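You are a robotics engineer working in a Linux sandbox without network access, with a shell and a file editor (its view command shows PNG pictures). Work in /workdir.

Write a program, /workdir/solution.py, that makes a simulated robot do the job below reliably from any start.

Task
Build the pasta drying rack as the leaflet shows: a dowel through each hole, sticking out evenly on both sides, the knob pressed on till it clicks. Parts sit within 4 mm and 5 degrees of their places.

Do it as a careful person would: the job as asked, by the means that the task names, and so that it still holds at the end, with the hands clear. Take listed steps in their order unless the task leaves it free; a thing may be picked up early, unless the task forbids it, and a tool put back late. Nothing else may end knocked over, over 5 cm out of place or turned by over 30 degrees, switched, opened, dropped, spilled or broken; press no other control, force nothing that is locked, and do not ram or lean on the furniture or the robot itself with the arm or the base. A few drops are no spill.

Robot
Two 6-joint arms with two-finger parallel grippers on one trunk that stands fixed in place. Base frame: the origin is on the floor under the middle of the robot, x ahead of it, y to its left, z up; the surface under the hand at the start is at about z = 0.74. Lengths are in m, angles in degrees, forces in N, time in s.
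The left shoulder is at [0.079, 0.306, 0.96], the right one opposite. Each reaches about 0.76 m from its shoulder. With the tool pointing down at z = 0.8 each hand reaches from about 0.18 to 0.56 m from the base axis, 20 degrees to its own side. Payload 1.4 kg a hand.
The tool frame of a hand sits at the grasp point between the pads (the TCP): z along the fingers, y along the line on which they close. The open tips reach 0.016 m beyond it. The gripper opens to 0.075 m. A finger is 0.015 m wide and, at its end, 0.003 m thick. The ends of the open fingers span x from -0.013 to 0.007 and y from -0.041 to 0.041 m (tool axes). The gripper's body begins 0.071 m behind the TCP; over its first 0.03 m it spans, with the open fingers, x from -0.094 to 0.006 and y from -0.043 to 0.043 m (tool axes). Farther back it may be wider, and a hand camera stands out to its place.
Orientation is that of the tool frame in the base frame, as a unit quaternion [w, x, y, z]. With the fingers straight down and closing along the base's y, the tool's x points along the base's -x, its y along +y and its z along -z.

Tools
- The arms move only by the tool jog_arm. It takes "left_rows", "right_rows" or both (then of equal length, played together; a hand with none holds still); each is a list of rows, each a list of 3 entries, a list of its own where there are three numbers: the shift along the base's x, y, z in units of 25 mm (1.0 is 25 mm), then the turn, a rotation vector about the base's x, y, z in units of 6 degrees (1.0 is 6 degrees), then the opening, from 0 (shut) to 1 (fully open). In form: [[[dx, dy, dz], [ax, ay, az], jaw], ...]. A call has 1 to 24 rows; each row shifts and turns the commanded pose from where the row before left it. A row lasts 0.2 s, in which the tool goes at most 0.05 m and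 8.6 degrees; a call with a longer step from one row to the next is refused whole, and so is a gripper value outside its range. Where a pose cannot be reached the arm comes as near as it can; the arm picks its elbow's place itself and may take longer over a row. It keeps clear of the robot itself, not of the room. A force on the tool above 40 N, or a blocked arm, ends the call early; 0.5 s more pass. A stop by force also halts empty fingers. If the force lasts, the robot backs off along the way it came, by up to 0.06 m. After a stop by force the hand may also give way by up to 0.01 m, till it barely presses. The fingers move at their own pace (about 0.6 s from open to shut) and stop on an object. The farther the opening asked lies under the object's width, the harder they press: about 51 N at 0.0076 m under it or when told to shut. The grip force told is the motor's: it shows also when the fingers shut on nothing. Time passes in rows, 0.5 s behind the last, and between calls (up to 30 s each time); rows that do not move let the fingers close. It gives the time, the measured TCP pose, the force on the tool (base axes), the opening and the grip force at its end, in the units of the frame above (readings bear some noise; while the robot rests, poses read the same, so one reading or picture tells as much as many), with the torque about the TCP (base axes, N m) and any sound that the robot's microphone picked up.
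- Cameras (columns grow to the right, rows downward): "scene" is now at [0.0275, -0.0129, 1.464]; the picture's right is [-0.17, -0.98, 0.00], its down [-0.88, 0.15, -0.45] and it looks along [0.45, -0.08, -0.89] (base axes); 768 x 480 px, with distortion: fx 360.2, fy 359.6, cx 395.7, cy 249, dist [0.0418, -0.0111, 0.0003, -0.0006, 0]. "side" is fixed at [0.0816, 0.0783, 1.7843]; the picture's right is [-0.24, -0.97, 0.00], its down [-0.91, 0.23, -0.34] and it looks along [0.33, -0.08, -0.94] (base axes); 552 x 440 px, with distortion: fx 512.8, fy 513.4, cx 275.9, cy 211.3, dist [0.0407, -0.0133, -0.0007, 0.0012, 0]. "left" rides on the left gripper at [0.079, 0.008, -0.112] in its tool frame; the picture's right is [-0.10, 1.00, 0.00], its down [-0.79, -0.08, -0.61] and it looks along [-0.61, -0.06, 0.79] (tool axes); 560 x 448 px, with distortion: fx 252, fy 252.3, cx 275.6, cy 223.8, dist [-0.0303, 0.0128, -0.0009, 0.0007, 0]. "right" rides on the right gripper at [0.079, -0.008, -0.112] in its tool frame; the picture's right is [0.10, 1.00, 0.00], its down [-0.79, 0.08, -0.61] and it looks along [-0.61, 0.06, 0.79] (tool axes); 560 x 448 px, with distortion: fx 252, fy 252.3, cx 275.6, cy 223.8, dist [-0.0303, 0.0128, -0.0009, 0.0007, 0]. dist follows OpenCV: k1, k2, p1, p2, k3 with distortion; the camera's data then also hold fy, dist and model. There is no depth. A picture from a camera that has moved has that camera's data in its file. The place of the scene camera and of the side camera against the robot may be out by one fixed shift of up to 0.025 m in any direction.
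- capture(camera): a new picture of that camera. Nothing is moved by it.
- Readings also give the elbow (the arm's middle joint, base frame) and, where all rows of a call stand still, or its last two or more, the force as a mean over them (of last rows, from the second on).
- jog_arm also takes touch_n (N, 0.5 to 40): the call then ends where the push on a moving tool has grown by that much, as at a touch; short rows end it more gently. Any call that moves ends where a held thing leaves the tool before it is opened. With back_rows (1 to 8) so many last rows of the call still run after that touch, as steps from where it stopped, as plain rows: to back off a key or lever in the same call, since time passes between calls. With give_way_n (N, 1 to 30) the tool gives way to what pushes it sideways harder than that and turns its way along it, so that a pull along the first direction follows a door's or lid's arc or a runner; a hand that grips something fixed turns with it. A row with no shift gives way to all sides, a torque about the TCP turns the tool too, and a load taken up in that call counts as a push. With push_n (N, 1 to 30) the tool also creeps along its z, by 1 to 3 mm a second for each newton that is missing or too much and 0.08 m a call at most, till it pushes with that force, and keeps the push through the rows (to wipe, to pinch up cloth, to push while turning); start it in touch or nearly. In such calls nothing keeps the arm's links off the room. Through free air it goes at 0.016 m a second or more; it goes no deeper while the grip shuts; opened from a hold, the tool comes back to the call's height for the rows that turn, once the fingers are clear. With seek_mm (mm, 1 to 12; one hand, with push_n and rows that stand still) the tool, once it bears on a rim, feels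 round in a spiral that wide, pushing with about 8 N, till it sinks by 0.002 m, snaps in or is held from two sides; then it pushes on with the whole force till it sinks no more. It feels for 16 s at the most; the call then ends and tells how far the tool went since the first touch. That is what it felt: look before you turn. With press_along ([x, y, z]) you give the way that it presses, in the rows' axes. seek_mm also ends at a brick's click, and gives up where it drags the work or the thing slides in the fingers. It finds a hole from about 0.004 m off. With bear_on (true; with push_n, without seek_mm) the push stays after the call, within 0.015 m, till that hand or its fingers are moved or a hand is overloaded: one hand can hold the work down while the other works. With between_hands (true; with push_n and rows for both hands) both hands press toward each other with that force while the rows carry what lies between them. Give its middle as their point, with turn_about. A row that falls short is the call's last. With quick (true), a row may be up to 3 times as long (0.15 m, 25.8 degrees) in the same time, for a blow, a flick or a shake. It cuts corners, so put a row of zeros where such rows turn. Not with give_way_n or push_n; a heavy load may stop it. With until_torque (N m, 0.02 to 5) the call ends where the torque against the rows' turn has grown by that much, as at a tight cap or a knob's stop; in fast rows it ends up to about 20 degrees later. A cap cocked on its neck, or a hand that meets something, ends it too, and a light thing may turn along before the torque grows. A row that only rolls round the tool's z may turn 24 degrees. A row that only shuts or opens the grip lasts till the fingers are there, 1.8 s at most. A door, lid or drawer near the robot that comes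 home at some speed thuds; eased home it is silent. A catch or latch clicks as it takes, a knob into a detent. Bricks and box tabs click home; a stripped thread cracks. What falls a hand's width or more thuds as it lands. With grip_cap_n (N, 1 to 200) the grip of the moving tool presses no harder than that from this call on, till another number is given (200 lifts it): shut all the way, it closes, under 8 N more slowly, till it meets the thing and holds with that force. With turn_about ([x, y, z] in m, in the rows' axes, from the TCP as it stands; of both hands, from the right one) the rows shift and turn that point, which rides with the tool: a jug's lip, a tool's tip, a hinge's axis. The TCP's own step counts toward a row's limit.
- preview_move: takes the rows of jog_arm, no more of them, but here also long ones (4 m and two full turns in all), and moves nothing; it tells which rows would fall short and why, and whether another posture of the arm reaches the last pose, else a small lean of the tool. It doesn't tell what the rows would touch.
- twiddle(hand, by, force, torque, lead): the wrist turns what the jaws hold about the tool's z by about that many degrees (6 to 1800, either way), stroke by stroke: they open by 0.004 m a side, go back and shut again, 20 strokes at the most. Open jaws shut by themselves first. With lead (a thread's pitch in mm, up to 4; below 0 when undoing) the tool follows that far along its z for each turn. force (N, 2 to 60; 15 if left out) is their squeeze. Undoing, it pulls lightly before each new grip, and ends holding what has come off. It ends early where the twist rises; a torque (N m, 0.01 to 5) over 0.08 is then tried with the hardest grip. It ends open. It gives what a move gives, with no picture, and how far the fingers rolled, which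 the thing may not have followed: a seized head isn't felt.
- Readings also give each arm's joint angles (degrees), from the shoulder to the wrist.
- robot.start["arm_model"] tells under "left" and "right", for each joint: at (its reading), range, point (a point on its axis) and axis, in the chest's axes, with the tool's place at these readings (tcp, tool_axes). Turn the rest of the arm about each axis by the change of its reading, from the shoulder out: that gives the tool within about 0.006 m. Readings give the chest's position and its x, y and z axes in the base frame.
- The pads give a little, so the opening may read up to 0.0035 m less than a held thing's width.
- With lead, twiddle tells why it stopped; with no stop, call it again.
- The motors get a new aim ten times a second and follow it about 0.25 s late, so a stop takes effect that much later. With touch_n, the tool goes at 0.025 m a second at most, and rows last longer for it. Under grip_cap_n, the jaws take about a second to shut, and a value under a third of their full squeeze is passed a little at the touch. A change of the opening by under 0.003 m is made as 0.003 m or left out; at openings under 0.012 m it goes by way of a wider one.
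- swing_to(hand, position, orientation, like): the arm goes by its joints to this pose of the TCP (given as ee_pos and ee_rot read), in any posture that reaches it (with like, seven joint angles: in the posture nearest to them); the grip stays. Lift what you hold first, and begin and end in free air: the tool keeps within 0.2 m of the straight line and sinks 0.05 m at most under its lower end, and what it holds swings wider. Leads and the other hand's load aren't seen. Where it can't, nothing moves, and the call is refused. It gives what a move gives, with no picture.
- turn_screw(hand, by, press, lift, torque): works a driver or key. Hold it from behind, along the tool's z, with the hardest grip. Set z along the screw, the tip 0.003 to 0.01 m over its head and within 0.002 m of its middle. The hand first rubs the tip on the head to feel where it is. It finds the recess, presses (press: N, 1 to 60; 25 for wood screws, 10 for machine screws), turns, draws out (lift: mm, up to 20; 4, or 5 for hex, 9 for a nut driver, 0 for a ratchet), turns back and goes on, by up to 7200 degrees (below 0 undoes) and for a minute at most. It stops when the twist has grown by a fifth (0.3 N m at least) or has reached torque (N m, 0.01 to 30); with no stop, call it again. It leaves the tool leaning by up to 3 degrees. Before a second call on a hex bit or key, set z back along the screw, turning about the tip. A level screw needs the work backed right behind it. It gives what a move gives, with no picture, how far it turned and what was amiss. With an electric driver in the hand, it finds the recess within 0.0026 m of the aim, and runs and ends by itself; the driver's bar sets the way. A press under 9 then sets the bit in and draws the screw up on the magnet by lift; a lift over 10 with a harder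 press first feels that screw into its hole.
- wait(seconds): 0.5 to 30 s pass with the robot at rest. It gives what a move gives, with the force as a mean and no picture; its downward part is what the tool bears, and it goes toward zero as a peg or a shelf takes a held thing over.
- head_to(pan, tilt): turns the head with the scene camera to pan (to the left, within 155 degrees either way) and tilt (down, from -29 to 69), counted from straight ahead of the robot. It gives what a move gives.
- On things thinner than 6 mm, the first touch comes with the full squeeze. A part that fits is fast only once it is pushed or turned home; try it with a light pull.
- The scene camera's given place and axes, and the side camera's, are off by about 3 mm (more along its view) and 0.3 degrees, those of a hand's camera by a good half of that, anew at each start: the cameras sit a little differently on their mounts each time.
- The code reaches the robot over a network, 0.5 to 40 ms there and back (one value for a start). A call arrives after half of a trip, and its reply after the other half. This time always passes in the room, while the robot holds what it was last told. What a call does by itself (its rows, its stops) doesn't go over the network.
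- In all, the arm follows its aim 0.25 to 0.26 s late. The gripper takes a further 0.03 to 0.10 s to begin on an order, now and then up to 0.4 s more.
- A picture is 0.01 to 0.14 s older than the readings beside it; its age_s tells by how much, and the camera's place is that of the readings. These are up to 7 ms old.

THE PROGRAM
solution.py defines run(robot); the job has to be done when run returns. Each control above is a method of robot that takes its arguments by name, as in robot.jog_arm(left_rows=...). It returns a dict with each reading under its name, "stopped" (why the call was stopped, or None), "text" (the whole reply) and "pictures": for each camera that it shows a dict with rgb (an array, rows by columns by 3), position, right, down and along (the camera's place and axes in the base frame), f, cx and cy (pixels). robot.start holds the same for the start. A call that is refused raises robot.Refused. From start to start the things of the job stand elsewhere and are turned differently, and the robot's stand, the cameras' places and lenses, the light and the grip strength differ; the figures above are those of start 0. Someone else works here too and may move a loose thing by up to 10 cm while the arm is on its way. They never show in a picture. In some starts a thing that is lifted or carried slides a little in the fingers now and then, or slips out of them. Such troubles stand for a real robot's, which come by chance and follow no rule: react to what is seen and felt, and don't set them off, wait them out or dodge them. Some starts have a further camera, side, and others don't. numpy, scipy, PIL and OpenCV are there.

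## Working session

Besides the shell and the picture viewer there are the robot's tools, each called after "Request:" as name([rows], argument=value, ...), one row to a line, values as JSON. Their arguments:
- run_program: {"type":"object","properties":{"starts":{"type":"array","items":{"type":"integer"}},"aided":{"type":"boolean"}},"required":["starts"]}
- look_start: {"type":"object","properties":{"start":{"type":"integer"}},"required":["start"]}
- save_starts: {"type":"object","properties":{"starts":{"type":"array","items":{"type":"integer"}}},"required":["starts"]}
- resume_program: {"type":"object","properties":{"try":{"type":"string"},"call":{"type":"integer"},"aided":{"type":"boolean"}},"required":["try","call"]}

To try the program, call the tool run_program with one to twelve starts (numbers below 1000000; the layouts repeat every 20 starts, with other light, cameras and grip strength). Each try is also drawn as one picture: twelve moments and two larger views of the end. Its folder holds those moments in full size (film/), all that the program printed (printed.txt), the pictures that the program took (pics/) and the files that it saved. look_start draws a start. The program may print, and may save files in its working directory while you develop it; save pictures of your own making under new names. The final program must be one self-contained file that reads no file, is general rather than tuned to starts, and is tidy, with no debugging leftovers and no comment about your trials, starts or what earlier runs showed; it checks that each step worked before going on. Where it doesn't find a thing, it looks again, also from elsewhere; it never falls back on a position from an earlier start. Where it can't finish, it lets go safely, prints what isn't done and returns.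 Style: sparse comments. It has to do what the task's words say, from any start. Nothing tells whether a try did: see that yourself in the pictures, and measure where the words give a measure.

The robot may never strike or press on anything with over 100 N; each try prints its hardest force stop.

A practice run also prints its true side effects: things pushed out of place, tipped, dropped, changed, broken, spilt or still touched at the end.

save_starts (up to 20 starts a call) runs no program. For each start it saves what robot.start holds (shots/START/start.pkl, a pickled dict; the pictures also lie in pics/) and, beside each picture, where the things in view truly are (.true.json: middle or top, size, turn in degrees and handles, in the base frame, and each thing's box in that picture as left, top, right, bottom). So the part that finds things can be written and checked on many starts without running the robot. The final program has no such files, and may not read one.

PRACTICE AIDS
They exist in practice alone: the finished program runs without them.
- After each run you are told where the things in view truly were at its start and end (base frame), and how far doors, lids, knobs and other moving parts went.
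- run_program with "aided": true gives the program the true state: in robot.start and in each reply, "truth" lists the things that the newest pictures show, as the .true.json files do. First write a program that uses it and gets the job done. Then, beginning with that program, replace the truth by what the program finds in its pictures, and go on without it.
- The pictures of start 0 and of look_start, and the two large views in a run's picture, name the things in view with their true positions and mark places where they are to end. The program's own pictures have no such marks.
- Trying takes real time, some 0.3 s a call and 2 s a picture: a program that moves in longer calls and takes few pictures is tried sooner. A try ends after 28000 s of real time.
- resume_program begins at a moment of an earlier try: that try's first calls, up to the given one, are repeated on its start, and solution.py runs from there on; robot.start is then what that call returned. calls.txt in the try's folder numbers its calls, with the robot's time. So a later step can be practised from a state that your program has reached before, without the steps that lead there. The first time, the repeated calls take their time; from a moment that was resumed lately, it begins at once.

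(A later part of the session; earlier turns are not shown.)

Request:
resume_program(try="028_start0", call=215, aided=true)

```text
start 0: the program ran to its end; ended at 611 s after 209 calls; force stops 0; side effects: none; picture: runs/029_start0/film.png
truly, at the start (base frame, m): rack foot middle [0.379, -0.183, 0.755], turned -179.0 degrees; rack post middle [0.394, -0.006, 0.754], turned -82.0 degrees; long dowel middle [0.431, 0.195, 0.757], turned -5.0 degrees; long dowel middle [0.427, 0.155, 0.757], turned -5.0 degrees; long dowel middle [0.377, -0.31, 0.757], turned -7.0 degrees; long dowel middle [0.372, -0.35, 0.757], turned -7.0 degrees; long dowel middle [0.424, 0.115, 0.757], turned -5.0 degrees; long dowel middle [0.421, 0.077, 0.757], turned -5.0 degrees; long dowel middle [0.367, -0.39, 0.757], turned -7.0 degrees; long dowel middle [0.362, -0.428, 0.757], turned -7.0 degrees; red knob middle [0.277, -0.078, 0.756], turned -175.0 degrees; short peppermint stick middle [0.32, 0.412, 0.769], turned -90.0 degrees; gingerbread man middle [0.295, 0.468, 0.778], turned -90.0 degrees; short peppermint stick middle [0.37, 0.412, 0.769], turned -90.0 degrees; fir tree cookie middle [0.345, 0.468, 0.779], turned -90.0 degrees; surfboard cookie middle [0.395, 0.468, 0.783], turned -90.0 degrees
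truly, at the end (base frame, m): rack foot middle [0.409, -0.153, 0.755], turned -135.0 degrees; rack post middle [0.409, -0.153, 0.889], turned -135.0 degrees; long dowel middle [0.409, -0.153, 0.976], turned 44.0 degrees; long dowel middle [0.409, -0.153, 0.928], turned 45.0 degrees; long dowel middle [0.409, -0.154, 0.856], turned -46.0 degrees; long dowel middle [0.409, -0.153, 0.904], turned -45.0 degrees; long dowel middle [0.409, -0.153, 0.88], turned 44.0 degrees; long dowel middle [0.408, -0.154, 0.832], turned 43.0 degrees; long dowel middle [0.41, -0.154, 0.952], turned -46.0 degrees; long dowel middle [0.362, -0.429, 0.757], turned -7.0 degrees; red knob middle [0.277, -0.078, 0.756], turned -175.0 degrees; leaflet middle [0.692, -0.081, 0.873], turned -90.0 degrees; dowel rest middle [0.425, 0.134, 0.748], turned -96.0 degrees; dowel rest middle [0.369, -0.37, 0.748], turned -97.0 degrees; long peppermint stick middle [0.515, 0.296, 0.758], turned -90.0 degrees
 37(1.5/0.5) 15(1.5/1.2) 6(0.9/-0.2) 3(1.5/0.0) -> 0.7 foot [ 0.9 -0.4 -0. ]
 552.2       136 TRUE post [ 409. -153.  889.] 0:-1.4 1:0.7 2:0.0 3:0.0 4:0.0 5:0.7
 552.2       137 TRUE post [ 409. -153.  889.] 0:-1.4 1:0.0 2:0.0 3:0.0 4:0.0 5:1.4
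 552.2  ends 0.1 doubt 0.4 offset 1.4
 552.2    TRUE post [ 408. -153.  889.] 0:-0.7 1:1.4 2:0.7 3:0.7 4:0.7 5:1.4 | est -1.6 -0.5 1.6 -0.6 -0.1 1.4
 552.2 checkpoint 14 call 378 cpu 13
 552.2 STEP 15 thread 6
 552.2  pick d2 left grasp 15 comfort 21 [436.48 198.85 756.7 ]
 561.7       138 TRUE post [ 409. -153.  889.] 0:-1.4 1:0.7 2:0.0 3:0.0 4:0.0 5:0.7
 564.1       139 TRUE post [ 409. -153.  889.] 0:-1.4 1:0.7 2:0.0 3:0.0 4:0.0 5:0.7
 571.1  held width 0.0089
 571.1  enter d2 left comfort 21 way [-0.71 -0.7  -0.03]
 579.0       140 TRUE post [ 409. -153.  889.] 0:-1.4 1:0.7 2:0.0 3:0.0 4:0.0 5:0.7 6:174.7
 580.8       141 TRUE post [ 409. -153.  889.] 0:-1.4 1:0.7 2:0.0 3:0.0 4:0.0 5:0.7 6:162.6
 582.0       142 TRUE post [ 409. -153.  889.] 0:-1.4 1:0.7 2:0.0 3:0.0 4:0.0 5:0.7 6:161.9
 583.5       143 TRUE post [ 409. -153.  889.] 0:-1.4 1:0.7 2:0.0 3:0.0 4:0.0 5:0.7 6:161.9
 585.4       144 TRUE post [ 409. -153.  889.] 0:-1.4 1:0.7 2:0.0 3:0.0 4:0.0 5:0.7 6:154.9
 586.6       145 TRUE post [ 409. -153.  889.] 0:-1.4 1:0.7 2:0.0 3:0.0 4:0.0 5:0.7 6:154.9
 593.4       146 TRUE post [ 409. -153.  889.] 0:-1.4 1:0.7 2:0.0 3:0.0 4:0.0 5:0.7 6:133.6
 593.4  entered [94.8 95.2  5.5 -0.6  0.1 -0.1]
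 596.5       147 TRUE post [ 407. -157.  890.] 0:0.7 1:-0.7 2:0.0 3:0.0 4:-1.4 5:0.7 6:114.6
 598.8       148 TRUE post [ 407. -157.  890.] 0:0.7 1:0.7 2:0.0 3:0.0 4:-0.7 5:2.2 6:88.4
 601.1       149 TRUE post [ 406. -156.  889.] 0:1.4 1:0.7 2:0.0 3:0.0 4:-0.7 5:0.7 6:65.1
 603.4       150 TRUE post [ 406. -156.  889.] 0:0.7 1:0.7 2:0.0 3:0.0 4:-0.7 5:0.7 6:38.9
 605.7       151 TRUE post [ 407. -154.  889.] 0:0.7 1:0.7 2:0.7 3:0.7 4:0.7 5:1.4 6:11.3
 607.4       152 TRUE post [ 407. -154.  889.] 0:0.0 1:0.7 2:0.0 3:0.0 4:0.7 5:0.7 6:-1.4
 607.4  slide 134(1.7/0.1) 118(1.6/1.8) 92(1.8/1.7) 68(2.0/1.8) 42(2.3/1.8) 13(2.6/0.8) -> 0.5 foot [0.5 0.2 0.1]
 610.4       153 TRUE post [ 409. -153.  889.] 0:-1.4 1:0.7 2:0.0 3:0.0 4:0.0 5:1.4 6:0.0
 610.4       154 TRUE post [ 409. -153.  889.] 0:-1.4 1:0.7 2:0.0 3:0.0 4:0.0 5:1.4 6:0.0
 610.4  ends -0.1 doubt 0.6 offset 0.0
 610.4    TRUE post [ 409. -153.  889.] 0:-1.4 1:0.7 2:0.0 3:0.0 4:0.0 5:1.4 6:0.0 | est -1.6 -0.5 1.6 -0.6 -0.0 1.4 -0.0
 610.4 checkpoint 15 call 424 cpu 17
```

```bash
cd /workdir; ls; wc -l src/*; cat dev/mk.sh dev/hook.py; cat src/a_kin.py src/b_vision.py
```

```text
__pycache__
dev
pics
runs
shots
solution.py
src
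start0
v
  131 src/a_kin.py
  453 src/b_vision.py
   95 src/c_find.py
  282 src/d_arm.py
  188 src/e_rig.py
  527 src/f_job.py
 1676 total
#!/bin/bash
# mk.sh            -> final;  mk.sh 'G.stop=5; ...' -> with dev hook
cd /workdir; cat src/[a-f]_*.py > solution.py
if [ $# -gt 0 ]; then cat dev/hook.py >> solution.py; for l in "$@"; do if [ -f "dev/$l.py" ]; then cat dev/$l.py >> solution.py; else echo "$l" >> solution.py; fi; done; fi
python -m py_compile solution.py


# ---- dev hook
import pickle, glob, time, traceback
np.set_printoptions(precision=2, suppress=True, linewidth=170)
class G: aided = True; trace = False; n = 0; step = 0; t = 0; truth = []; calls = 0; skip = 0; stop = 999; save = True; verbose = True
def d6(d): return np.r_[d[:3] * 1e3, deg(d[3:])].round(1)
def overlay(v, scale=1.5):
    im = cv2.resize(np.clip(v.rgb, 0, 255).astype(np.uint8), None, fx=scale, fy=scale, interpolation=cv2.INTER_CUBIC)
    for b, o in v.found.items():
        uv = v.project(apply(b.world, o.points))
        for u, h, c in zip(uv, o.hit, o.covered):
            x, y = np.round((u + .5) * scale - .5).astype(int); im[max(y, 0):y + 2, max(x, 0):x + 2] = (0, 255, 0) if h else (0, 120, 255) if c else (255, 0, 255)
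    return im
def nm(rig, b): return HANDLING[b.shape].name[0] + (str(rig.dowels.index(b)) if b in rig.dowels else '')
def log(*a): print('%6.1f' % G.t, *a, flush=True)
STD = ('time', 'left_', 'right_', 'chest', 'head pan', 'left joints allow', 'right joints allow')
def wrap_method(cls, name):
    def deco(f):
        old = getattr(cls, name)
        setattr(cls, name, lambda self, *a, **k: f(old, self, *a, **k))
    return deco
@wrap_method(Rig, 'call')
def _(old, self, name, **kw):
    r = old(self, name, **kw); G.t = r['time']; G.calls += 1; G.last = r
    odd = [l for l in r['text'].split('\n') if l and not l.startswith(STD)]
    if odd or r['stopped']: log('   !!', r['stopped'], odd)
    return r
@wrap_method(Rig, 'picture')
def _(old, self, arm=None):
    cap = self.robot.capture
    class R:
        def capture(s, **k):
            r = cap(**k); G.truth = r.get('truth', []); return r
    robot, self.robot = self.robot, R()
    try: v = old(self, arm)
    finally: self.robot = robot
    if G.trace: log('     ', G.n, true_state(G.truth))
    G.calls += 1; v.n = G.n; G.n += 1; v.name = arm.side if arm else 'scene'; v.truth = G.truth
    return v
def dump(v):
    if G.save: cv2.imwrite(f'o{v.n:03d}_{v.name}.jpg', overlay(v)[..., ::-1])
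@wrap_method(Rig, 'observe')
def _(old, self, views, bodies):
    before = {b: b.world for b in bodies}
    r = old(self, views, bodies)
    for v in views: dump(v)
    if G.verbose or r:
        log('  see', ' '.join(f'{v.n}{v.name[0]}' for v in views), ' '.join('%s %.0f/%.0f' % (nm(self, b), *support(views, b)) for b in bodies if support(views, b)[1] > 0),
            '| moved', d6(gap(bodies[0].world, before[bodies[0]])) if bodies else '', 'ASTRAY ' + ' '.join(nm(self, b) for b in r) if r else '')
    return r
@wrap_method(Rig, 'find')
def _(old, self, view):
    old(self, view); self.belief.save()
    with self.belief.supposing(): self.belief.fit([view], self.things, self.things) if self.things else 0; dump(view)
    log('  find', view.n, 'missing', [nm(self, b) for b in self.missing])
@wrap_method(Job, 'pick')
def _(old, self, plan):
    g = np.argmin(abs(HANDLING[plan.body.shape].grasps - plan.grasp).sum((1, 2)))
    log(' pick', nm(self, plan.body), plan.arm.side, 'grasp', g, 'comfort %.0f' % plan.comfort, plan.body.place * 1e3)
    old(self, plan); log(' held width %.4f' % plan.arm.width)
@wrap_method(Job, 'put_down')
def _(old, self, arm, place):
    b = arm.load; log(' put', nm(self, b), place[:3, 3] * 1e3); old(self, arm, place); log(' put off', d6(gap(b.world, place)))
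@wrap_method(Job, 'enter')
def _(old, self, plan, host, sights):
    log(' enter', nm(self, plan.body), plan.arm.side, 'comfort %.0f' % plan.comfort, 'way', (host.world @ plan.seat)[:3, :3] @ HANDLING[plan.body.shape].way)
    r = old(self, plan, host, sights); log(' entered', d6(gap(plan.body.world, host.world @ plan.seat))); return r
@wrap_method(Job, 'course')
def _(old, self, k, ahead, dip):
    w = unit(self.offset(k)); x = self.holes[k].world[:3, 0]
    if ahead: G.slide.append('%.0f(%.1f/%.1f)' % (1e3 * norm(self.offset(k)), -deg(x[2] * np.sign(x @ w)), deg(self.post.world[:3, 2] @ unit(w * [1, 1, 0]))))
    elif dip != DIP: G.slide.append('JAM')
    return old(self, k, ahead, dip)
@wrap_method(Job, 'slide')
def _(old, self, arm, k):
    G.slide = []; f = self.foot.world
    try: old(self, arm, k)
    finally: log(' slide', *G.slide, '-> %.1f' % (1e3 * norm(self.offset(k))), 'foot', d6(gap(self.foot.world, f))[[0, 1, 5]])
@wrap_method(Job, 'regrip')
def _(old, self, k):
    log(' REGRIP', self.offset(k) * 1e3); return old(self, k)
@wrap_method(Job, 'seek_ends')
def _(old, self, views, dowel):
    p = dowel.place; old(self, views, dowel); d = (dowel.place - p) @ dowel.world[:3, 0] * 1e3
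    if abs(d) > 2 or dowel.parent is self.post: log(' ends %.1f' % d, 'doubt %.1f' % (1e3 * self.belief.doubt(dowel, self.post, dowel.place)), 'offset %.1f' % (1e3 * norm(self.offset(self.holes.index(dowel)))) if dowel in self.holes else '')
def true_state(truth):
    post = [o for o in truth if o['name'] == 'rack post']
    if not post: return ''
    c = np.array(post[0]['centre']); out = []
    for o in sorted((o for o in truth if o['name'] == 'long dowel' and o['centre'][2] > .8), key=lambda o: o['centre'][2]):
        d = np.array(o['centre']) - c; a = rad(o['yaw']); w = np.array([np.cos(a), np.sin(a), 0]); w *= np.sign(w[0])
        out.append('%d:%.1f' % (round((o['centre'][2] - .832) / .024), 1e3 * d @ w))
    return 'TRUE post %s ' % (c * 1e3) + ' '.join(out)
class Pk(pickle.Pickler):
    def persistent_id(self, o):
        for n in ('FOOT', 'POST', 'DOWEL', 'KNOB'):
            if o is globals()[n]: return n
        if isinstance(o, type) and globals().get(o.__name__) is o: return o.__name__
        if o is self.robot: return 'robot'
class Up(pickle.Unpickler):
    def persistent_load(self, n): return self.robot if n == 'robot' else globals()[n]
class Stop(Exception): pass
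@wrap_method(Job, 'attempt')
def _(old, self, step, *a):
    G.step += 1
    if G.step <= G.skip: return
    def logged(*a):
        try: return step(*a)
        except Trouble as e: log('TROUBLE', e, '@', [f'{f.name}:{f.lineno}' for f in traceback.extract_tb(e.__traceback__) if f.name not in ('_', '<lambda>', 'logged')]); raise
    log('STEP', G.step, step.__name__, *a)
    r = old(self, logged, *a)
    if G.aided and G.step > 8: G.calls += 1; log('  ', true_state(self.robot.capture(camera='scene').get('truth', [])), '| est', *['%.1f' % (-1e3 * norm(self.offset(k)) * np.sign(self.offset(k)[0])) for k in range(8) if self.holes[k]])
    with open(f'ck{G.step}.pkl', 'wb') as f: p = Pk(f); p.robot = self.robot; p.dump((self, G.n, G.calls, G.t))
    log('checkpoint', G.step, 'call', G.calls, 'cpu %.0f' % time.process_time())
    if G.step >= G.stop: raise Stop
    return r
def run(robot):
    if G.skip:
        u = Up(open(glob.glob(f'/workdir/runs/{G.run}*/ck{G.skip}.pkl')[0], 'rb')); u.robot = robot; job, G.n, G.calls, G.t = u.load()
    else: job = Job(robot)
    try: job.build()
    except Trouble as trouble: print('Not done:', trouble)
    except Stop: pass
"""Builds the pasta drying rack: one hand carries each part while the other hand's camera guides it in."""
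from collections import namedtuple
from contextlib import contextmanager, suppress

import cv2
import numpy as np
from scipy.spatial.transform import Rotation

X, Y, Z = np.eye(3)
DOWN = np.diag([-1.0, 1.0, -1.0])
rad, deg, norm, inv = np.radians, np.degrees, np.linalg.norm, np.linalg.inv


# ---------------------------------------------------------------- poses and kinematics

def unit(v):
    return v / (norm(v, axis=-1, keepdims=True) + 1e-12)


def skew(v):
    return np.array([[0, -v[2], v[1]], [v[2], 0, -v[0]], [-v[1], v[0], 0]])


def rot(w):
    w = np.array(w, float)
    return Rotation.from_rotvec(w.reshape(-1, 3)).as_matrix().reshape(w.shape + (3,))


def rotvec(R):
    return Rotation.from_matrix(R.reshape(-1, 3, 3)).as_rotvec().reshape(R.shape[:-1])


def turn(axis, degrees):
    return rot(np.multiply.outer(rad(degrees), axis))


def flip(R):
    return R.swapaxes(-1, -2)


def pose(R=None, p=(0, 0, 0)):
    R, p = np.eye(3) if R is None else R, np.asarray(p, float)
    T = np.zeros(np.broadcast_shapes(R.shape[:-2], p.shape[:-1]) + (4, 4))
    T[..., :3, :3], T[..., :3, 3], T[..., 3, 3] = R, p, 1
    return T


def shift(p):
    return pose(None, p)


def spin(axis, degrees):
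    return pose(turn(axis, degrees))


def apply(T, P):
    P = np.asarray(P, float)
    if P.ndim == 1:
        return T[..., :3, :3] @ P + T[..., :3, 3]
    return P @ flip(T[..., :3, :3]) + T[..., None, :3, 3]


def frame(x, y, z, p):
    u, _, vt = np.linalg.svd(np.c_[x, y, z])
    return pose(u @ vt, p)


def nudge(T, d):
    """T shifted by d[:3] and turned about its own origin by d[3:], both in the parent's axes."""
    return pose(rot(d[..., 3:]) @ T[..., :3, :3], T[..., :3, 3] + d[..., :3])


def gap(A, B):
    """The nudge that takes B to A."""
    return np.concatenate([A[..., :3, 3] - B[..., :3, 3], rotvec(A[..., :3, :3] @ flip(B[..., :3, :3]))], -1)


def wrap(a):
    return (a + np.pi) % (2 * np.pi) - np.pi


class Chain:
    """Kinematics of one arm; its joints are numbered 0 to 5."""

    def __init__(self, model, chest):
        j = [0, 1, 3, 4, 5, 6]
        self.q0, self.limits = rad(model['at'])[j], rad(model['range'])[j]
        self.points = np.array(model['point'])[j] + chest
        self.axes = unit(np.array(model['axis'])[j])
        self.tool = frame(*model['tool_axes'], np.array(model['tcp']) + chest)
        self.base, self.sign = self.points[0], np.sign(self.axes[0, 2])
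        T, P, _ = self.forward(rad([0, 0, 90, 0, 90, 0]))
        self.shoulder = P[1] - self.base
        self.upper, self.fore = norm((P[2] - P[1])[::2]), norm((P[3] - P[2])[::2])
        self.crook = np.arctan2(*(P[3] - P[2])[::-2])
        self.link = P[4, 0] - P[3, 0]
        self.wrist = apply(inv(T), P[3] + self.link * X)

    def forward(self, q):
        """The tool's pose, and a point on each joint's axis with its direction."""
        T, P, A = shift(np.zeros(q.shape[:-1] + (3,))), [], []
        for j, (p, a) in enumerate(zip(self.points, self.axes)):
            P.append(apply(T, p))
            A.append(T[..., :3, :3] @ a)
            d, K = (q[..., j] - self.q0[j])[..., None, None], skew(a)
            R = np.eye(3) + np.sin(d) * K + (1 - np.cos(d)) * (K @ K)
            T = T @ pose(R, p - R @ p)
        return T @ self.tool, np.stack(P, -2), np.stack(A, -2)

    def jacobian(self, q):
        T, P, A = self.forward(q)
        return flip(np.concatenate([np.cross(A, T[..., None, :3, 3] - P), A], -1))

    def inverse(self, T):
        x, y, z = np.moveaxis(apply(T, self.wrist) - self.base, -1, 0)
        yaw = np.arctan2(y, x)
        R = turn(Z, -deg(yaw)) @ T[..., :3, :3]
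        pitch, lean = np.arctan2(-R[..., 2, 2], R[..., 0, 2]), np.arcsin(np.clip(R[..., 1, 2], -1, 1))
        rest = flip(turn(Y, deg(pitch)) @ turn(Z, deg(lean))) @ R
        r = np.hypot(x, y) - self.link * np.cos(pitch) - self.shoulder[0]
        h = z + self.link * np.sin(pitch) - self.shoulder[2]
        bend = np.arccos(np.clip((r * r + h * h - self.upper ** 2 - self.fore ** 2) / (2 * self.upper * self.fore), -1, 1))
        q1 = np.arctan2(r, h) - np.arctan2(self.fore * np.sin(bend), self.upper + self.fore * np.cos(bend))
        q2 = bend + self.crook
        return np.stack([self.sign * yaw, q1, q2, wrap(pitch - q1 - q2 + np.pi / 2), np.pi / 2 - self.sign * lean,
                         self.sign * np.arctan2(rest[..., 1, 0], -rest[..., 2, 0])], -1)

    def margin(self, q):
        """Degrees to the nearest joint limit, straight elbow or folded wrist."""
        m = np.minimum(q - self.limits[:, 0], self.limits[:, 1] - q).min(-1)
        return deg(np.minimum(m, np.minimum(q[..., 2] - self.crook - rad(20), rad(75) - abs(q[..., 4] - np.pi / 2))))


# ---------------------------------------------------------------- parts and their edges

TABLE = 0.74
FOOT_HALF, FOOT_HEIGHT, MORTISE_HALF = (0.085, 0.065), 0.03, (0.0145, 0.0095)
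POST_HALF, TENON, TENON_HALF, POST_TOP, PIN, PIN_RADIUS = 0.014, 0.022, 0.009, 0.272, 0.010, 0.004
HOLES, HOLE_RADIUS = 0.084 + 0.024 * np.arange(8), 0.0054
DOWEL_HALF, DOWEL_RADIUS, KNOB_RADIUS, COLLAR_RADIUS = 0.14, 0.005, 0.016, 0.0092
WOOD, PALE, RED, DARK, LIGHT = range(5)


def edge_rows(P, T, N1, N2, colour, depth, weight):
    """One row per sample: point, tangent, the normals of both faces, colour, breadth of the faces, weight."""
    n = len(P)
    return np.hstack([np.broadcast_to(v, (n, 3)) for v in (P, T, N1, N2)] + [np.tile([colour, depth, weight], (n, 1))])


def line(a, b, N1, N2, colour, depth, step, weight=1.0):
    a, b = np.asarray(a, float), np.asarray(b, float)
    n = max(3, int(norm(b - a) / step))
    s = np.linspace(0.002, norm(b - a) - 0.002, n)[:, None]
    return edge_rows(a + unit(b - a) * s, unit(b - a), N1, N2, colour, depth, weight)


def ring(centre, normal, radius, colour, depth, inward=False, n=16):
    u = unit(np.cross(normal, X if abs(normal[0]) < 0.8 else Y))
    a = np.arange(n)[:, None] * 2 * np.pi / n
    out = np.cos(a) * u + np.sin(a) * np.cross(normal, u)
    return edge_rows(centre + radius * out, np.cross(normal, out), normal, -out if inward else out, colour, depth, 1.0)


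def box_edges(lo, hi, step):
    rows, size = [], hi - lo
    for k in range(3):
        i, j = (k + 1) % 3, (k + 2) % 3
        for si in (-1, 1):
            for sj in (-1, 1):
                a = np.where(si * np.eye(3)[i] + sj * np.eye(3)[j] > 0, hi, lo)
                rows.append(line(a, a + size[k] * np.eye(3)[k], si * np.eye(3)[i], sj * np.eye(3)[j],
                                 WOOD, min(size[i], size[j]), step if size[k] > 0.05 else 0.004))
    return np.vstack(rows)


class Shape:
    """Fixed edges plus boxes (lo, hi), rods (a, b, radius) and balls (centre, radius)."""

    def __init__(self, rims=(), cuts=(), boxes=(), rods=(), balls=()):
        self.rims, self.cuts, self.boxes, self.rods, self.balls = list(rims), list(cuts), boxes, rods, balls
        self.swell = 1.0 if rods else 0.5 if balls else 0.2
        self.solids = ([(lo, hi, 0.0) for lo, hi in boxes] + list(rods) + [(c, c, r) for c, r in balls])
        beads = []
        for lo, hi, r in self.solids:
            r, inset = r or 0.7 * min(hi - lo), 0 if r else min(hi - lo) / 2
            grid = [np.linspace(a + inset, b - inset, int((b - a - 2 * inset) / 0.024 + 1.9)) for a, b in zip(lo, hi)]
            beads += [[*p, r] for p in np.stack(np.meshgrid(*grid), -1).reshape(-1, 3)]
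        self.beads = np.array(beads)
< truncated lines 336-410 >
...-- fitting poses to pictures

def spread(mm, degrees, R=None):
    """Covariance of a nudge from its deviations along the columns of R."""
    C = np.diag(np.r_[np.ones(3) * mm / 1000, np.ones(3) * rad(degrees)] ** 2 + 1e-12)
    B = np.kron(np.eye(2), np.eye(3) if R is None else R)
    return B @ C @ B.T


def ramp(v, lo, hi):
    return np.clip((v - lo) / (hi - lo), 0, 1)


def camera_pose(pic):
    return frame(pic['right'], pic['down'], pic['along'], pic['position'])


def sight(eye, P, beads):
    """By how much the lines from the eye to the points miss the spheres."""
    eye = eye[..., None, :]
    d, c = P - eye, beads[..., :3] - eye
    along, length = d @ flip(c), (d * d).sum(-1)[..., None]
    t = np.clip(along / length, 0, 1)
    miss = np.sqrt(np.maximum((c * c).sum(-1)[..., None, :] - 2 * t * along + t * t * length, 0))
    return (miss - beads[..., None, :, 3]).min(-1)


class Body:
    """A pose in its parent's frame."""

    def __init__(self, T, parent=None, shape=None):
        self.T, self.parent, self.shape, self.basis = T, parent, shape, np.eye(6)

    @property
    def world(self):
        return self.T if self.parent is None else self.parent.world @ self.T

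    @property
    def place(self):
        return self.world[:3, 3]

    def rides_on(self, other):
        return self.parent is not None and (self.parent is other or self.parent.rides_on(other))

    def step(self, d):
        self.T = nudge(self.T, d)


class Flange(Body):
    """The end of an arm; what is unknown about it are the offsets of the joints' readings."""

    def __init__(self, chain):
        super().__init__(np.eye(4))
        self.chain, self.q, self.offsets = chain, chain.q0, np.zeros(6)

    def step(self, d):
        self.offsets = self.offsets + d
        self.T, self.basis = self.chain.forward(self.q + self.offsets)[0], self.chain.jacobian(self.q + self.offsets)


class View:
    """A picture, its colour classes and the body that stands for its camera."""

    def __init__(self, pic, eye, beads, gain=1.0):
        self.eye, self.beads = eye, beads
        self.f, self.c = np.array([pic['f'], pic.get('fy', pic['f'])]), np.array([pic['cx'], pic['cy']])
        self.dist = np.array(pic.get('dist', np.zeros(5)), float)
        self.rgb = cv2.GaussianBlur((np.asarray(pic['rgb'])[..., :3] * gain).astype(np.float32), (0, 0), 0.7)
        self.size = np.array(self.rgb.shape[1::-1])
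        log = np.log(self.rgb + 4)
        a, b = log[..., 0] - log[..., 1], log[..., 1] - log[..., 2]
        warm, top = a - 0.45 * b, self.rgb.max(2)
        red = ramp(a - 1.2 * b, 0.22, 0.38)
        wood = ramp(warm, 0.07, 0.14) * (1 - ramp(a - 1.2 * b, 0.3, 0.45))
        pale = ramp(b, 0.12, 0.2) * (1 - ramp(warm, 0.07, 0.14)) * ramp(top, 45, 70) * ramp(a, -0.04, -0.01)
        dark = (1 - ramp(top, 95, 120)) * (1 - ramp(a + b, 0.22, 0.32))
        light = ramp(top, 90, 120) * (1 - ramp(abs(a - 0.02) + abs(b - 0.07), 0.11, 0.19))
        self.log, self.kinds = log, np.dstack([wood, pale, red, dark, light]).astype(np.float32)
        self.found = {}

    def project(self, P):
        C = apply(inv(self.eye.world), P)
        z = np.maximum(C[..., 2], 1e-3)
        x, y = C[..., 0] / z, C[..., 1] / z
        k1, k2, p1, p2, k3 = self.dist
        r2 = np.minimum(x * x + y * y, 2.5)
        s = 1 + r2 * (k1 + r2 * (k2 + r2 * k3))
        return np.stack([x * s + 2 * p1 * x * y + p2 * (r2 + 2 * x * x),
                         y * s + p1 * (r2 + 2 * y * y) + 2 * p2 * x * y], -1) * self.f + self.c

    def rays(self, uv):
        K = np.array([[self.f[0], 0, self.c[0]], [0, self.f[1], self.c[1]], [0, 0, 1]])
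        n = cv2.undistortPoints(np.array(uv, float).reshape(-1, 1, 2), K, self.dist)[:, 0]
        return unit(np.c_[n, np.ones(len(n))] @ self.eye.world[:3, :3].T)

    def sees(self, P):
        return sight(self.eye.place, P, self.beads) > -0.004

    def within(self, uv, border=0):
        return ((uv >= border) & (uv <= self.size - 1 - border)).all(-1)

    @staticmethod
    def sample(image, uv, mode=cv2.INTER_LINEAR):
        return cv2.remap(image, uv.astype(np.float32), None, mode, borderMode=cv2.BORDER_REPLICATE)


class Outline:
    """The edge samples of one body that a view should show."""

    def __init__(self, view, body, others, border=4):
        self.view, self.body = view, body
        eye, T = view.eye.world[:3, 3], body.world
        rows = body.shape.edges(apply(inv(T), eye), view.f[0])
        P = apply(T, rows[:, :3])
        keep = view.within(view.project(P), border) & ((P - eye) @ view.eye.world[:3, 2] > 0.03) & (P[:, 2] > TABLE - 0.02)
        rows, P = rows[keep], P[keep]
        keep = np.ones(len(P), bool)
        for other in others:
            back = inv(other.world)
            margin = -0.0012 if other is body else 0.0008 + 1.2 * norm(other.world[:3, 3] - eye) / view.f[0]
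            keep &= ~other.shape.hides(apply(back, eye), apply(back, P), margin)
        keep &= view.sees(P)
        rows, P = rows[keep], P[keep]
        self.points, self.colour, self.weight = rows[:, :3], rows[:, 12].astype(int), rows[:, 14]
        self.uv = view.project(P)
        along = unit(view.project(P + 1e-4 * rows[:, 3:6] @ T[:3, :3].T) - self.uv)
        out = view.project(P + 1e-4 * rows[:, 6:9] @ T[:3, :3].T) - self.uv
        n = along[:, ::-1] * [1, -1]
        self.normal = n * np.where((n * out).sum(1) < 0, -1, 1)[:, None]
        self.depth = rows[:, 13] * view.f[0] / norm(P - eye, axis=1)

    def derive(self):
        """Pixels of the samples, and their derivatives by a nudge of the body."""
        T = self.body.world
        P = apply(T, self.points)
        uv = self.view.project(P)
        D = np.stack([self.view.project(P + 1e-5 * e) - uv for e in (X, Y, Z)], -1) / 1e-5
        return uv, np.concatenate([D, np.cross((P - T[:3, 3])[:, None], D)], 2)

    def measure(self, reach):
        """Seek each sample's edge along its normal, as far as its reach."""
        view, rows, self.reach = self.view, np.arange(len(self.uv)), reach
        s = np.arange(-np.ceil(reach.max()) - 3, np.ceil(reach.max()) + 3.01, 0.5)
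        at = self.uv[:, None] + self.normal[:, None] * s[:, None]
        rgb, kinds = view.sample(view.rgb, at, cv2.INTER_CUBIC), view.sample(view.kinds, at)
        light = 255 * (np.maximum(rgb, 0) / 255) ** 1.5
        slope = norm(light[:, 5:-3] - light[:, 3:-5], axis=2)
        step = norm(np.log(np.maximum(rgb[:, 6:-2], 0) + 12) - np.log(np.maximum(rgb[:, 2:-6], 0) + 12), axis=2)
        own = kinds[rows, :, self.colour]
        inside = np.maximum(own[:, :-8], own[:, 1:-7])
        s = s[4:-4]
        peak = np.zeros(slope.shape, bool)
        peak[:, 1:-1] = (slope[:, 1:-1] >= slope[:, :-2]) & (slope[:, 1:-1] > slope[:, 2:])
        peak &= abs(s) <= reach[:, None] + 0.5
        k = np.argmax(peak * np.sqrt(np.minimum(step, 0.6)) * inside * np.exp(-0.5 * (s / reach[:, None]) ** 2), 1)
        k = np.clip(k, 1, len(s) - 2)
        a, b, c = (slope[rows, k + d] for d in (-1, 0, 1))
        offset = s[k] + 0.25 * np.clip((a - c) / (a - 2 * b + c - 1e-9), -2, 2)
        self.seen = self.uv + self.normal * offset[:, None]
        self.good = peak[rows, k] & (inside[rows, k] > 0.4) & (step[rows, k] > 0.07)
        self.trust = self.weight * self.good * ramp(step[rows, k], 0.03, 0.2)
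        self.polarity = np.clip((rgb[rows, k + 8] - rgb[rows, k]).mean(1) / 100, -1, 1)
        self.covered = kinds[:, len(s) // 2, DARK] > 0.5
        self.covered &= ~self.good

    def equations(self):
        """Normal equations for a nudge of the body. Blur and shading shift and widen an outline as a whole."""
        uv, J = self.derive()
        A = np.c_[np.einsum('ij,ijk->ik', self.normal, J), self.polarity, self.normal, np.ones(len(uv))]
        miss = ((self.seen - uv) * self.normal).sum(1)
        w = (self.trust / 0.45) ** 2 / (1 + (miss / (0.3 * self.reach)) ** 2) ** 1.5
        H, g = A.T @ (A * w[:, None]), A.T @ (w * miss)
        K = inv(H[6:, 6:] + np.diag(np.array([0.2, 0.12, 0.12, self.body.shape.swell]) ** -2))
        self.hit = self.good & (abs(miss - A[:, 6:] @ K @ g[6:]) < 0.9)
        return H[:6, :6] - H[:6, 6:] @ K @ H[6:, :6], g[:6] - H[:6, 6:] @ K @ g[6:]


class Belief:
    """One Gaussian over the errors of all bodies, arms and cameras: an iterated Kalman filter on picture edges."""

    def __init__(self):
        self.slots, self.C = {}, np.zeros((0, 0))

    def forget(self, body, cov):
        if body not in self.slots:
            self.slots[body] = slice(len(self.C), len(self.C) + 6)
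            self.C = np.pad(self.C, (0, 6))
        self.fade(body, 0.0, cov)
        return body

    def fade(self, body, keep, cov):
        s = self.slots[body]
        self.C[s] *= keep
        self.C[:, s] *= keep
        self.C[s, s] += cov

    def loosen(self, body, cov):
        self.fade(body, 1.0, cov)

    def jacobian(self, body, at):
        J = np.zeros((6, len(self.C)))
        while body is not None:
            if body in self.slots:
                B = np.kron(np.eye(2), body.parent.world[:3, :3] if body.parent else np.eye(3))
                B[:3, 3:] = -skew(at - body.place) @ B[3:, 3:]
                J[:, self.slots[body]] = B @ body.basis
            body = body.parent
        return J

    def between(self, body, other):
        return self.jacobian(body, body.place) - self.jacobian(other, body.place)

    def doubt(self, body, other, at):
        J = (self.jacobian(body, at) - self.jacobian(other, at))[:3]
        return np.sqrt(np.linalg.eigvalsh(J @ self.C @ J.T)[-1])

    def tie(self, body, eye):
        """The body's place was read off this camera's picture, so it shares the camera's error."""
        J, ray, F = self.jacobian(eye, body.place), body.place - eye.place, np.eye(len(self.C))
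        F[self.slots[body]][:2] += J[:2] - np.outer(ray[:2] / ray[2], J[2])
        self.C = F @ self.C @ F.T

    def attach(self, body, parent):
        T, P = body.world, parent.world if parent else np.eye(4)
        F = np.eye(len(self.C))
        F[self.slots[body]] = np.kron(np.eye(2), P[:3, :3].T) @ self.between(body, parent)
        self.C, body.parent, body.T = F @ self.C @ F.T, parent, inv(P) @ T

    def step(self, d):
        for body, s in self.slots.items():
            body.step(d[s])

    def save(self):
        return self.C.copy(), [(b, dict(vars(b))) for b in self.slots]

    def restore(self, saved):
        self.C = saved[0].copy()
        for body, values in saved[1]:
            vars(body).update(values)

    @contextmanager
    def supposing(self):
        saved = self.save()
        try:
            yield
        finally:
            self.restore(saved)

    def root(self):
        size, V = np.linalg.eigh(self.C)
        return V * np.sqrt(np.maximum(size, 0))

    def search(self, view, bodies, others, L, rounds=6, count=700):
        """Coarse alignment: draw errors from the prior and give the draw that fits the picture best."""
        rng = np.random.default_rng(0)
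        outlines = [o for o in (Outline(view, b, others, -15) for b in bodies) if len(o.uv)]
        if not outlines:
            return np.zeros(len(L))
        pick = rng.permutation(sum(len(o.uv) for o in outlines))[:260]
        J = np.concatenate([o.derive()[1] @ (self.between(o.body, view.eye) @ L) for o in outlines])[pick]
        uv, normal, colour, depth, weight = (np.concatenate([getattr(o, k) for o in outlines])[pick]
                                             for k in ('uv', 'normal', 'colour', 'depth', 'weight'))
        _, size, V = np.linalg.svd(np.einsum('ij,ijk->ik', normal, J) / np.sqrt(len(uv)), full_matrices=False)
        V, size = V[size > 0.15], size[size > 0.15]
        if not len(size) or size[0] < 1.0:
            return np.zeros(len(L))
        J = (J @ V.T).astype(np.float32)
        seeds, width = np.zeros((1, len(size))), np.full(len(size), 1.3)
        for tolerance in np.geomspace(np.clip(size[0] * 0.7, 2.0, 8.0), 1.5, rounds):
            z = np.vstack([seeds, seeds[rng.integers(len(seeds), size=count)] + rng.normal(size=(count, len(size))) * width])
            at = uv + (z.astype(np.float32) @ J.reshape(-1, len(size)).T).reshape(len(z), -1, 2)
            inner = at - normal * np.minimum(tolerance, depth / 2)[:, None]
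            outer = at + normal * np.minimum(tolerance, np.maximum(depth / 2, 2.5))[:, None]
            kinds = view.sample(view.kinds, inner)
            contrast = norm(view.sample(view.log, inner) - view.sample(view.log, outer), axis=2)
            match = np.take_along_axis(kinds, colour[None, :, None], 2)[..., 0] * ramp(contrast, 0.05, 0.4)
            match = np.where(view.within(at), np.maximum(match, 0.35 * kinds[..., DARK]), 0.35)
            score = match @ weight / weight.sum() - 0.004 * (z * z).sum(1)
            seeds = z[np.argsort(-score)[:12]]
            width = np.minimum(width, np.maximum(0.8 * tolerance / size, 0.05))
        return V.T @ seeds[0]

    def fit(self, views, bodies, others, reaches=(4, 3, 2, 1.5, 1.5)):
        """Take in what the views show of the bodies; the others only hide them."""
        L, others = self.root(), list(bodies) + [b for b in others if b not in bodies]
        n, z, free = len(L), np.zeros(len(L)), np.eye(len(L))
        for view in views:
            d = free @ self.search(view, bodies, others, L @ free)
            self.step(L @ d)
            z += d
            H = np.linalg.inv(free @ free.T)
            for o in (Outline(view, b, others) for b in bodies):
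                A = np.einsum('ij,ijk->ik', o.normal, o.derive()[1]) @ self.between(o.body, view.eye) @ L
                H += A.T @ A / (0.1 * len(A) + 1)
            free = np.linalg.cholesky(np.linalg.inv(H))
        doubt = free @ free.T
        for reach in reaches:
            outlines = [o for o in (Outline(v, b, others) for v in views for b in bodies) if len(o.uv) > 3]
            for v in views:
                v.found = {}
            for o in outlines:
                A = np.einsum('ij,ijk->ik', o.normal, o.derive()[1]) @ self.between(o.body, o.view.eye) @ L
                o.measure(np.clip(3 * np.sqrt(((A @ doubt) * A).sum(1)), reach, 10))
                o.view.found[o.body] = o
            for _ in range(2):
                H, g = np.eye(n), -z
                for o in outlines:
                    info, pull = o.equations()
                    B = self.between(o.body, o.view.eye) @ L
                    H, g = H + B.T @ info @ B, g + B.T @ pull
                d = np.linalg.solve(H, g)
                self.step(L @ d)
                z += d
            doubt = inv(H)
        self.C = L @ doubt @ L.T
        return z @ z


def support(views, body):
    """How many of a body's samples lie on edges of the pictures, and how many are in sight."""
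    outlines = [v.found[body] for v in views if body in v.found]
    return sum(o.weight @ o.hit for o in outlines), sum(o.weight @ ~o.covered for o in outlines)
```

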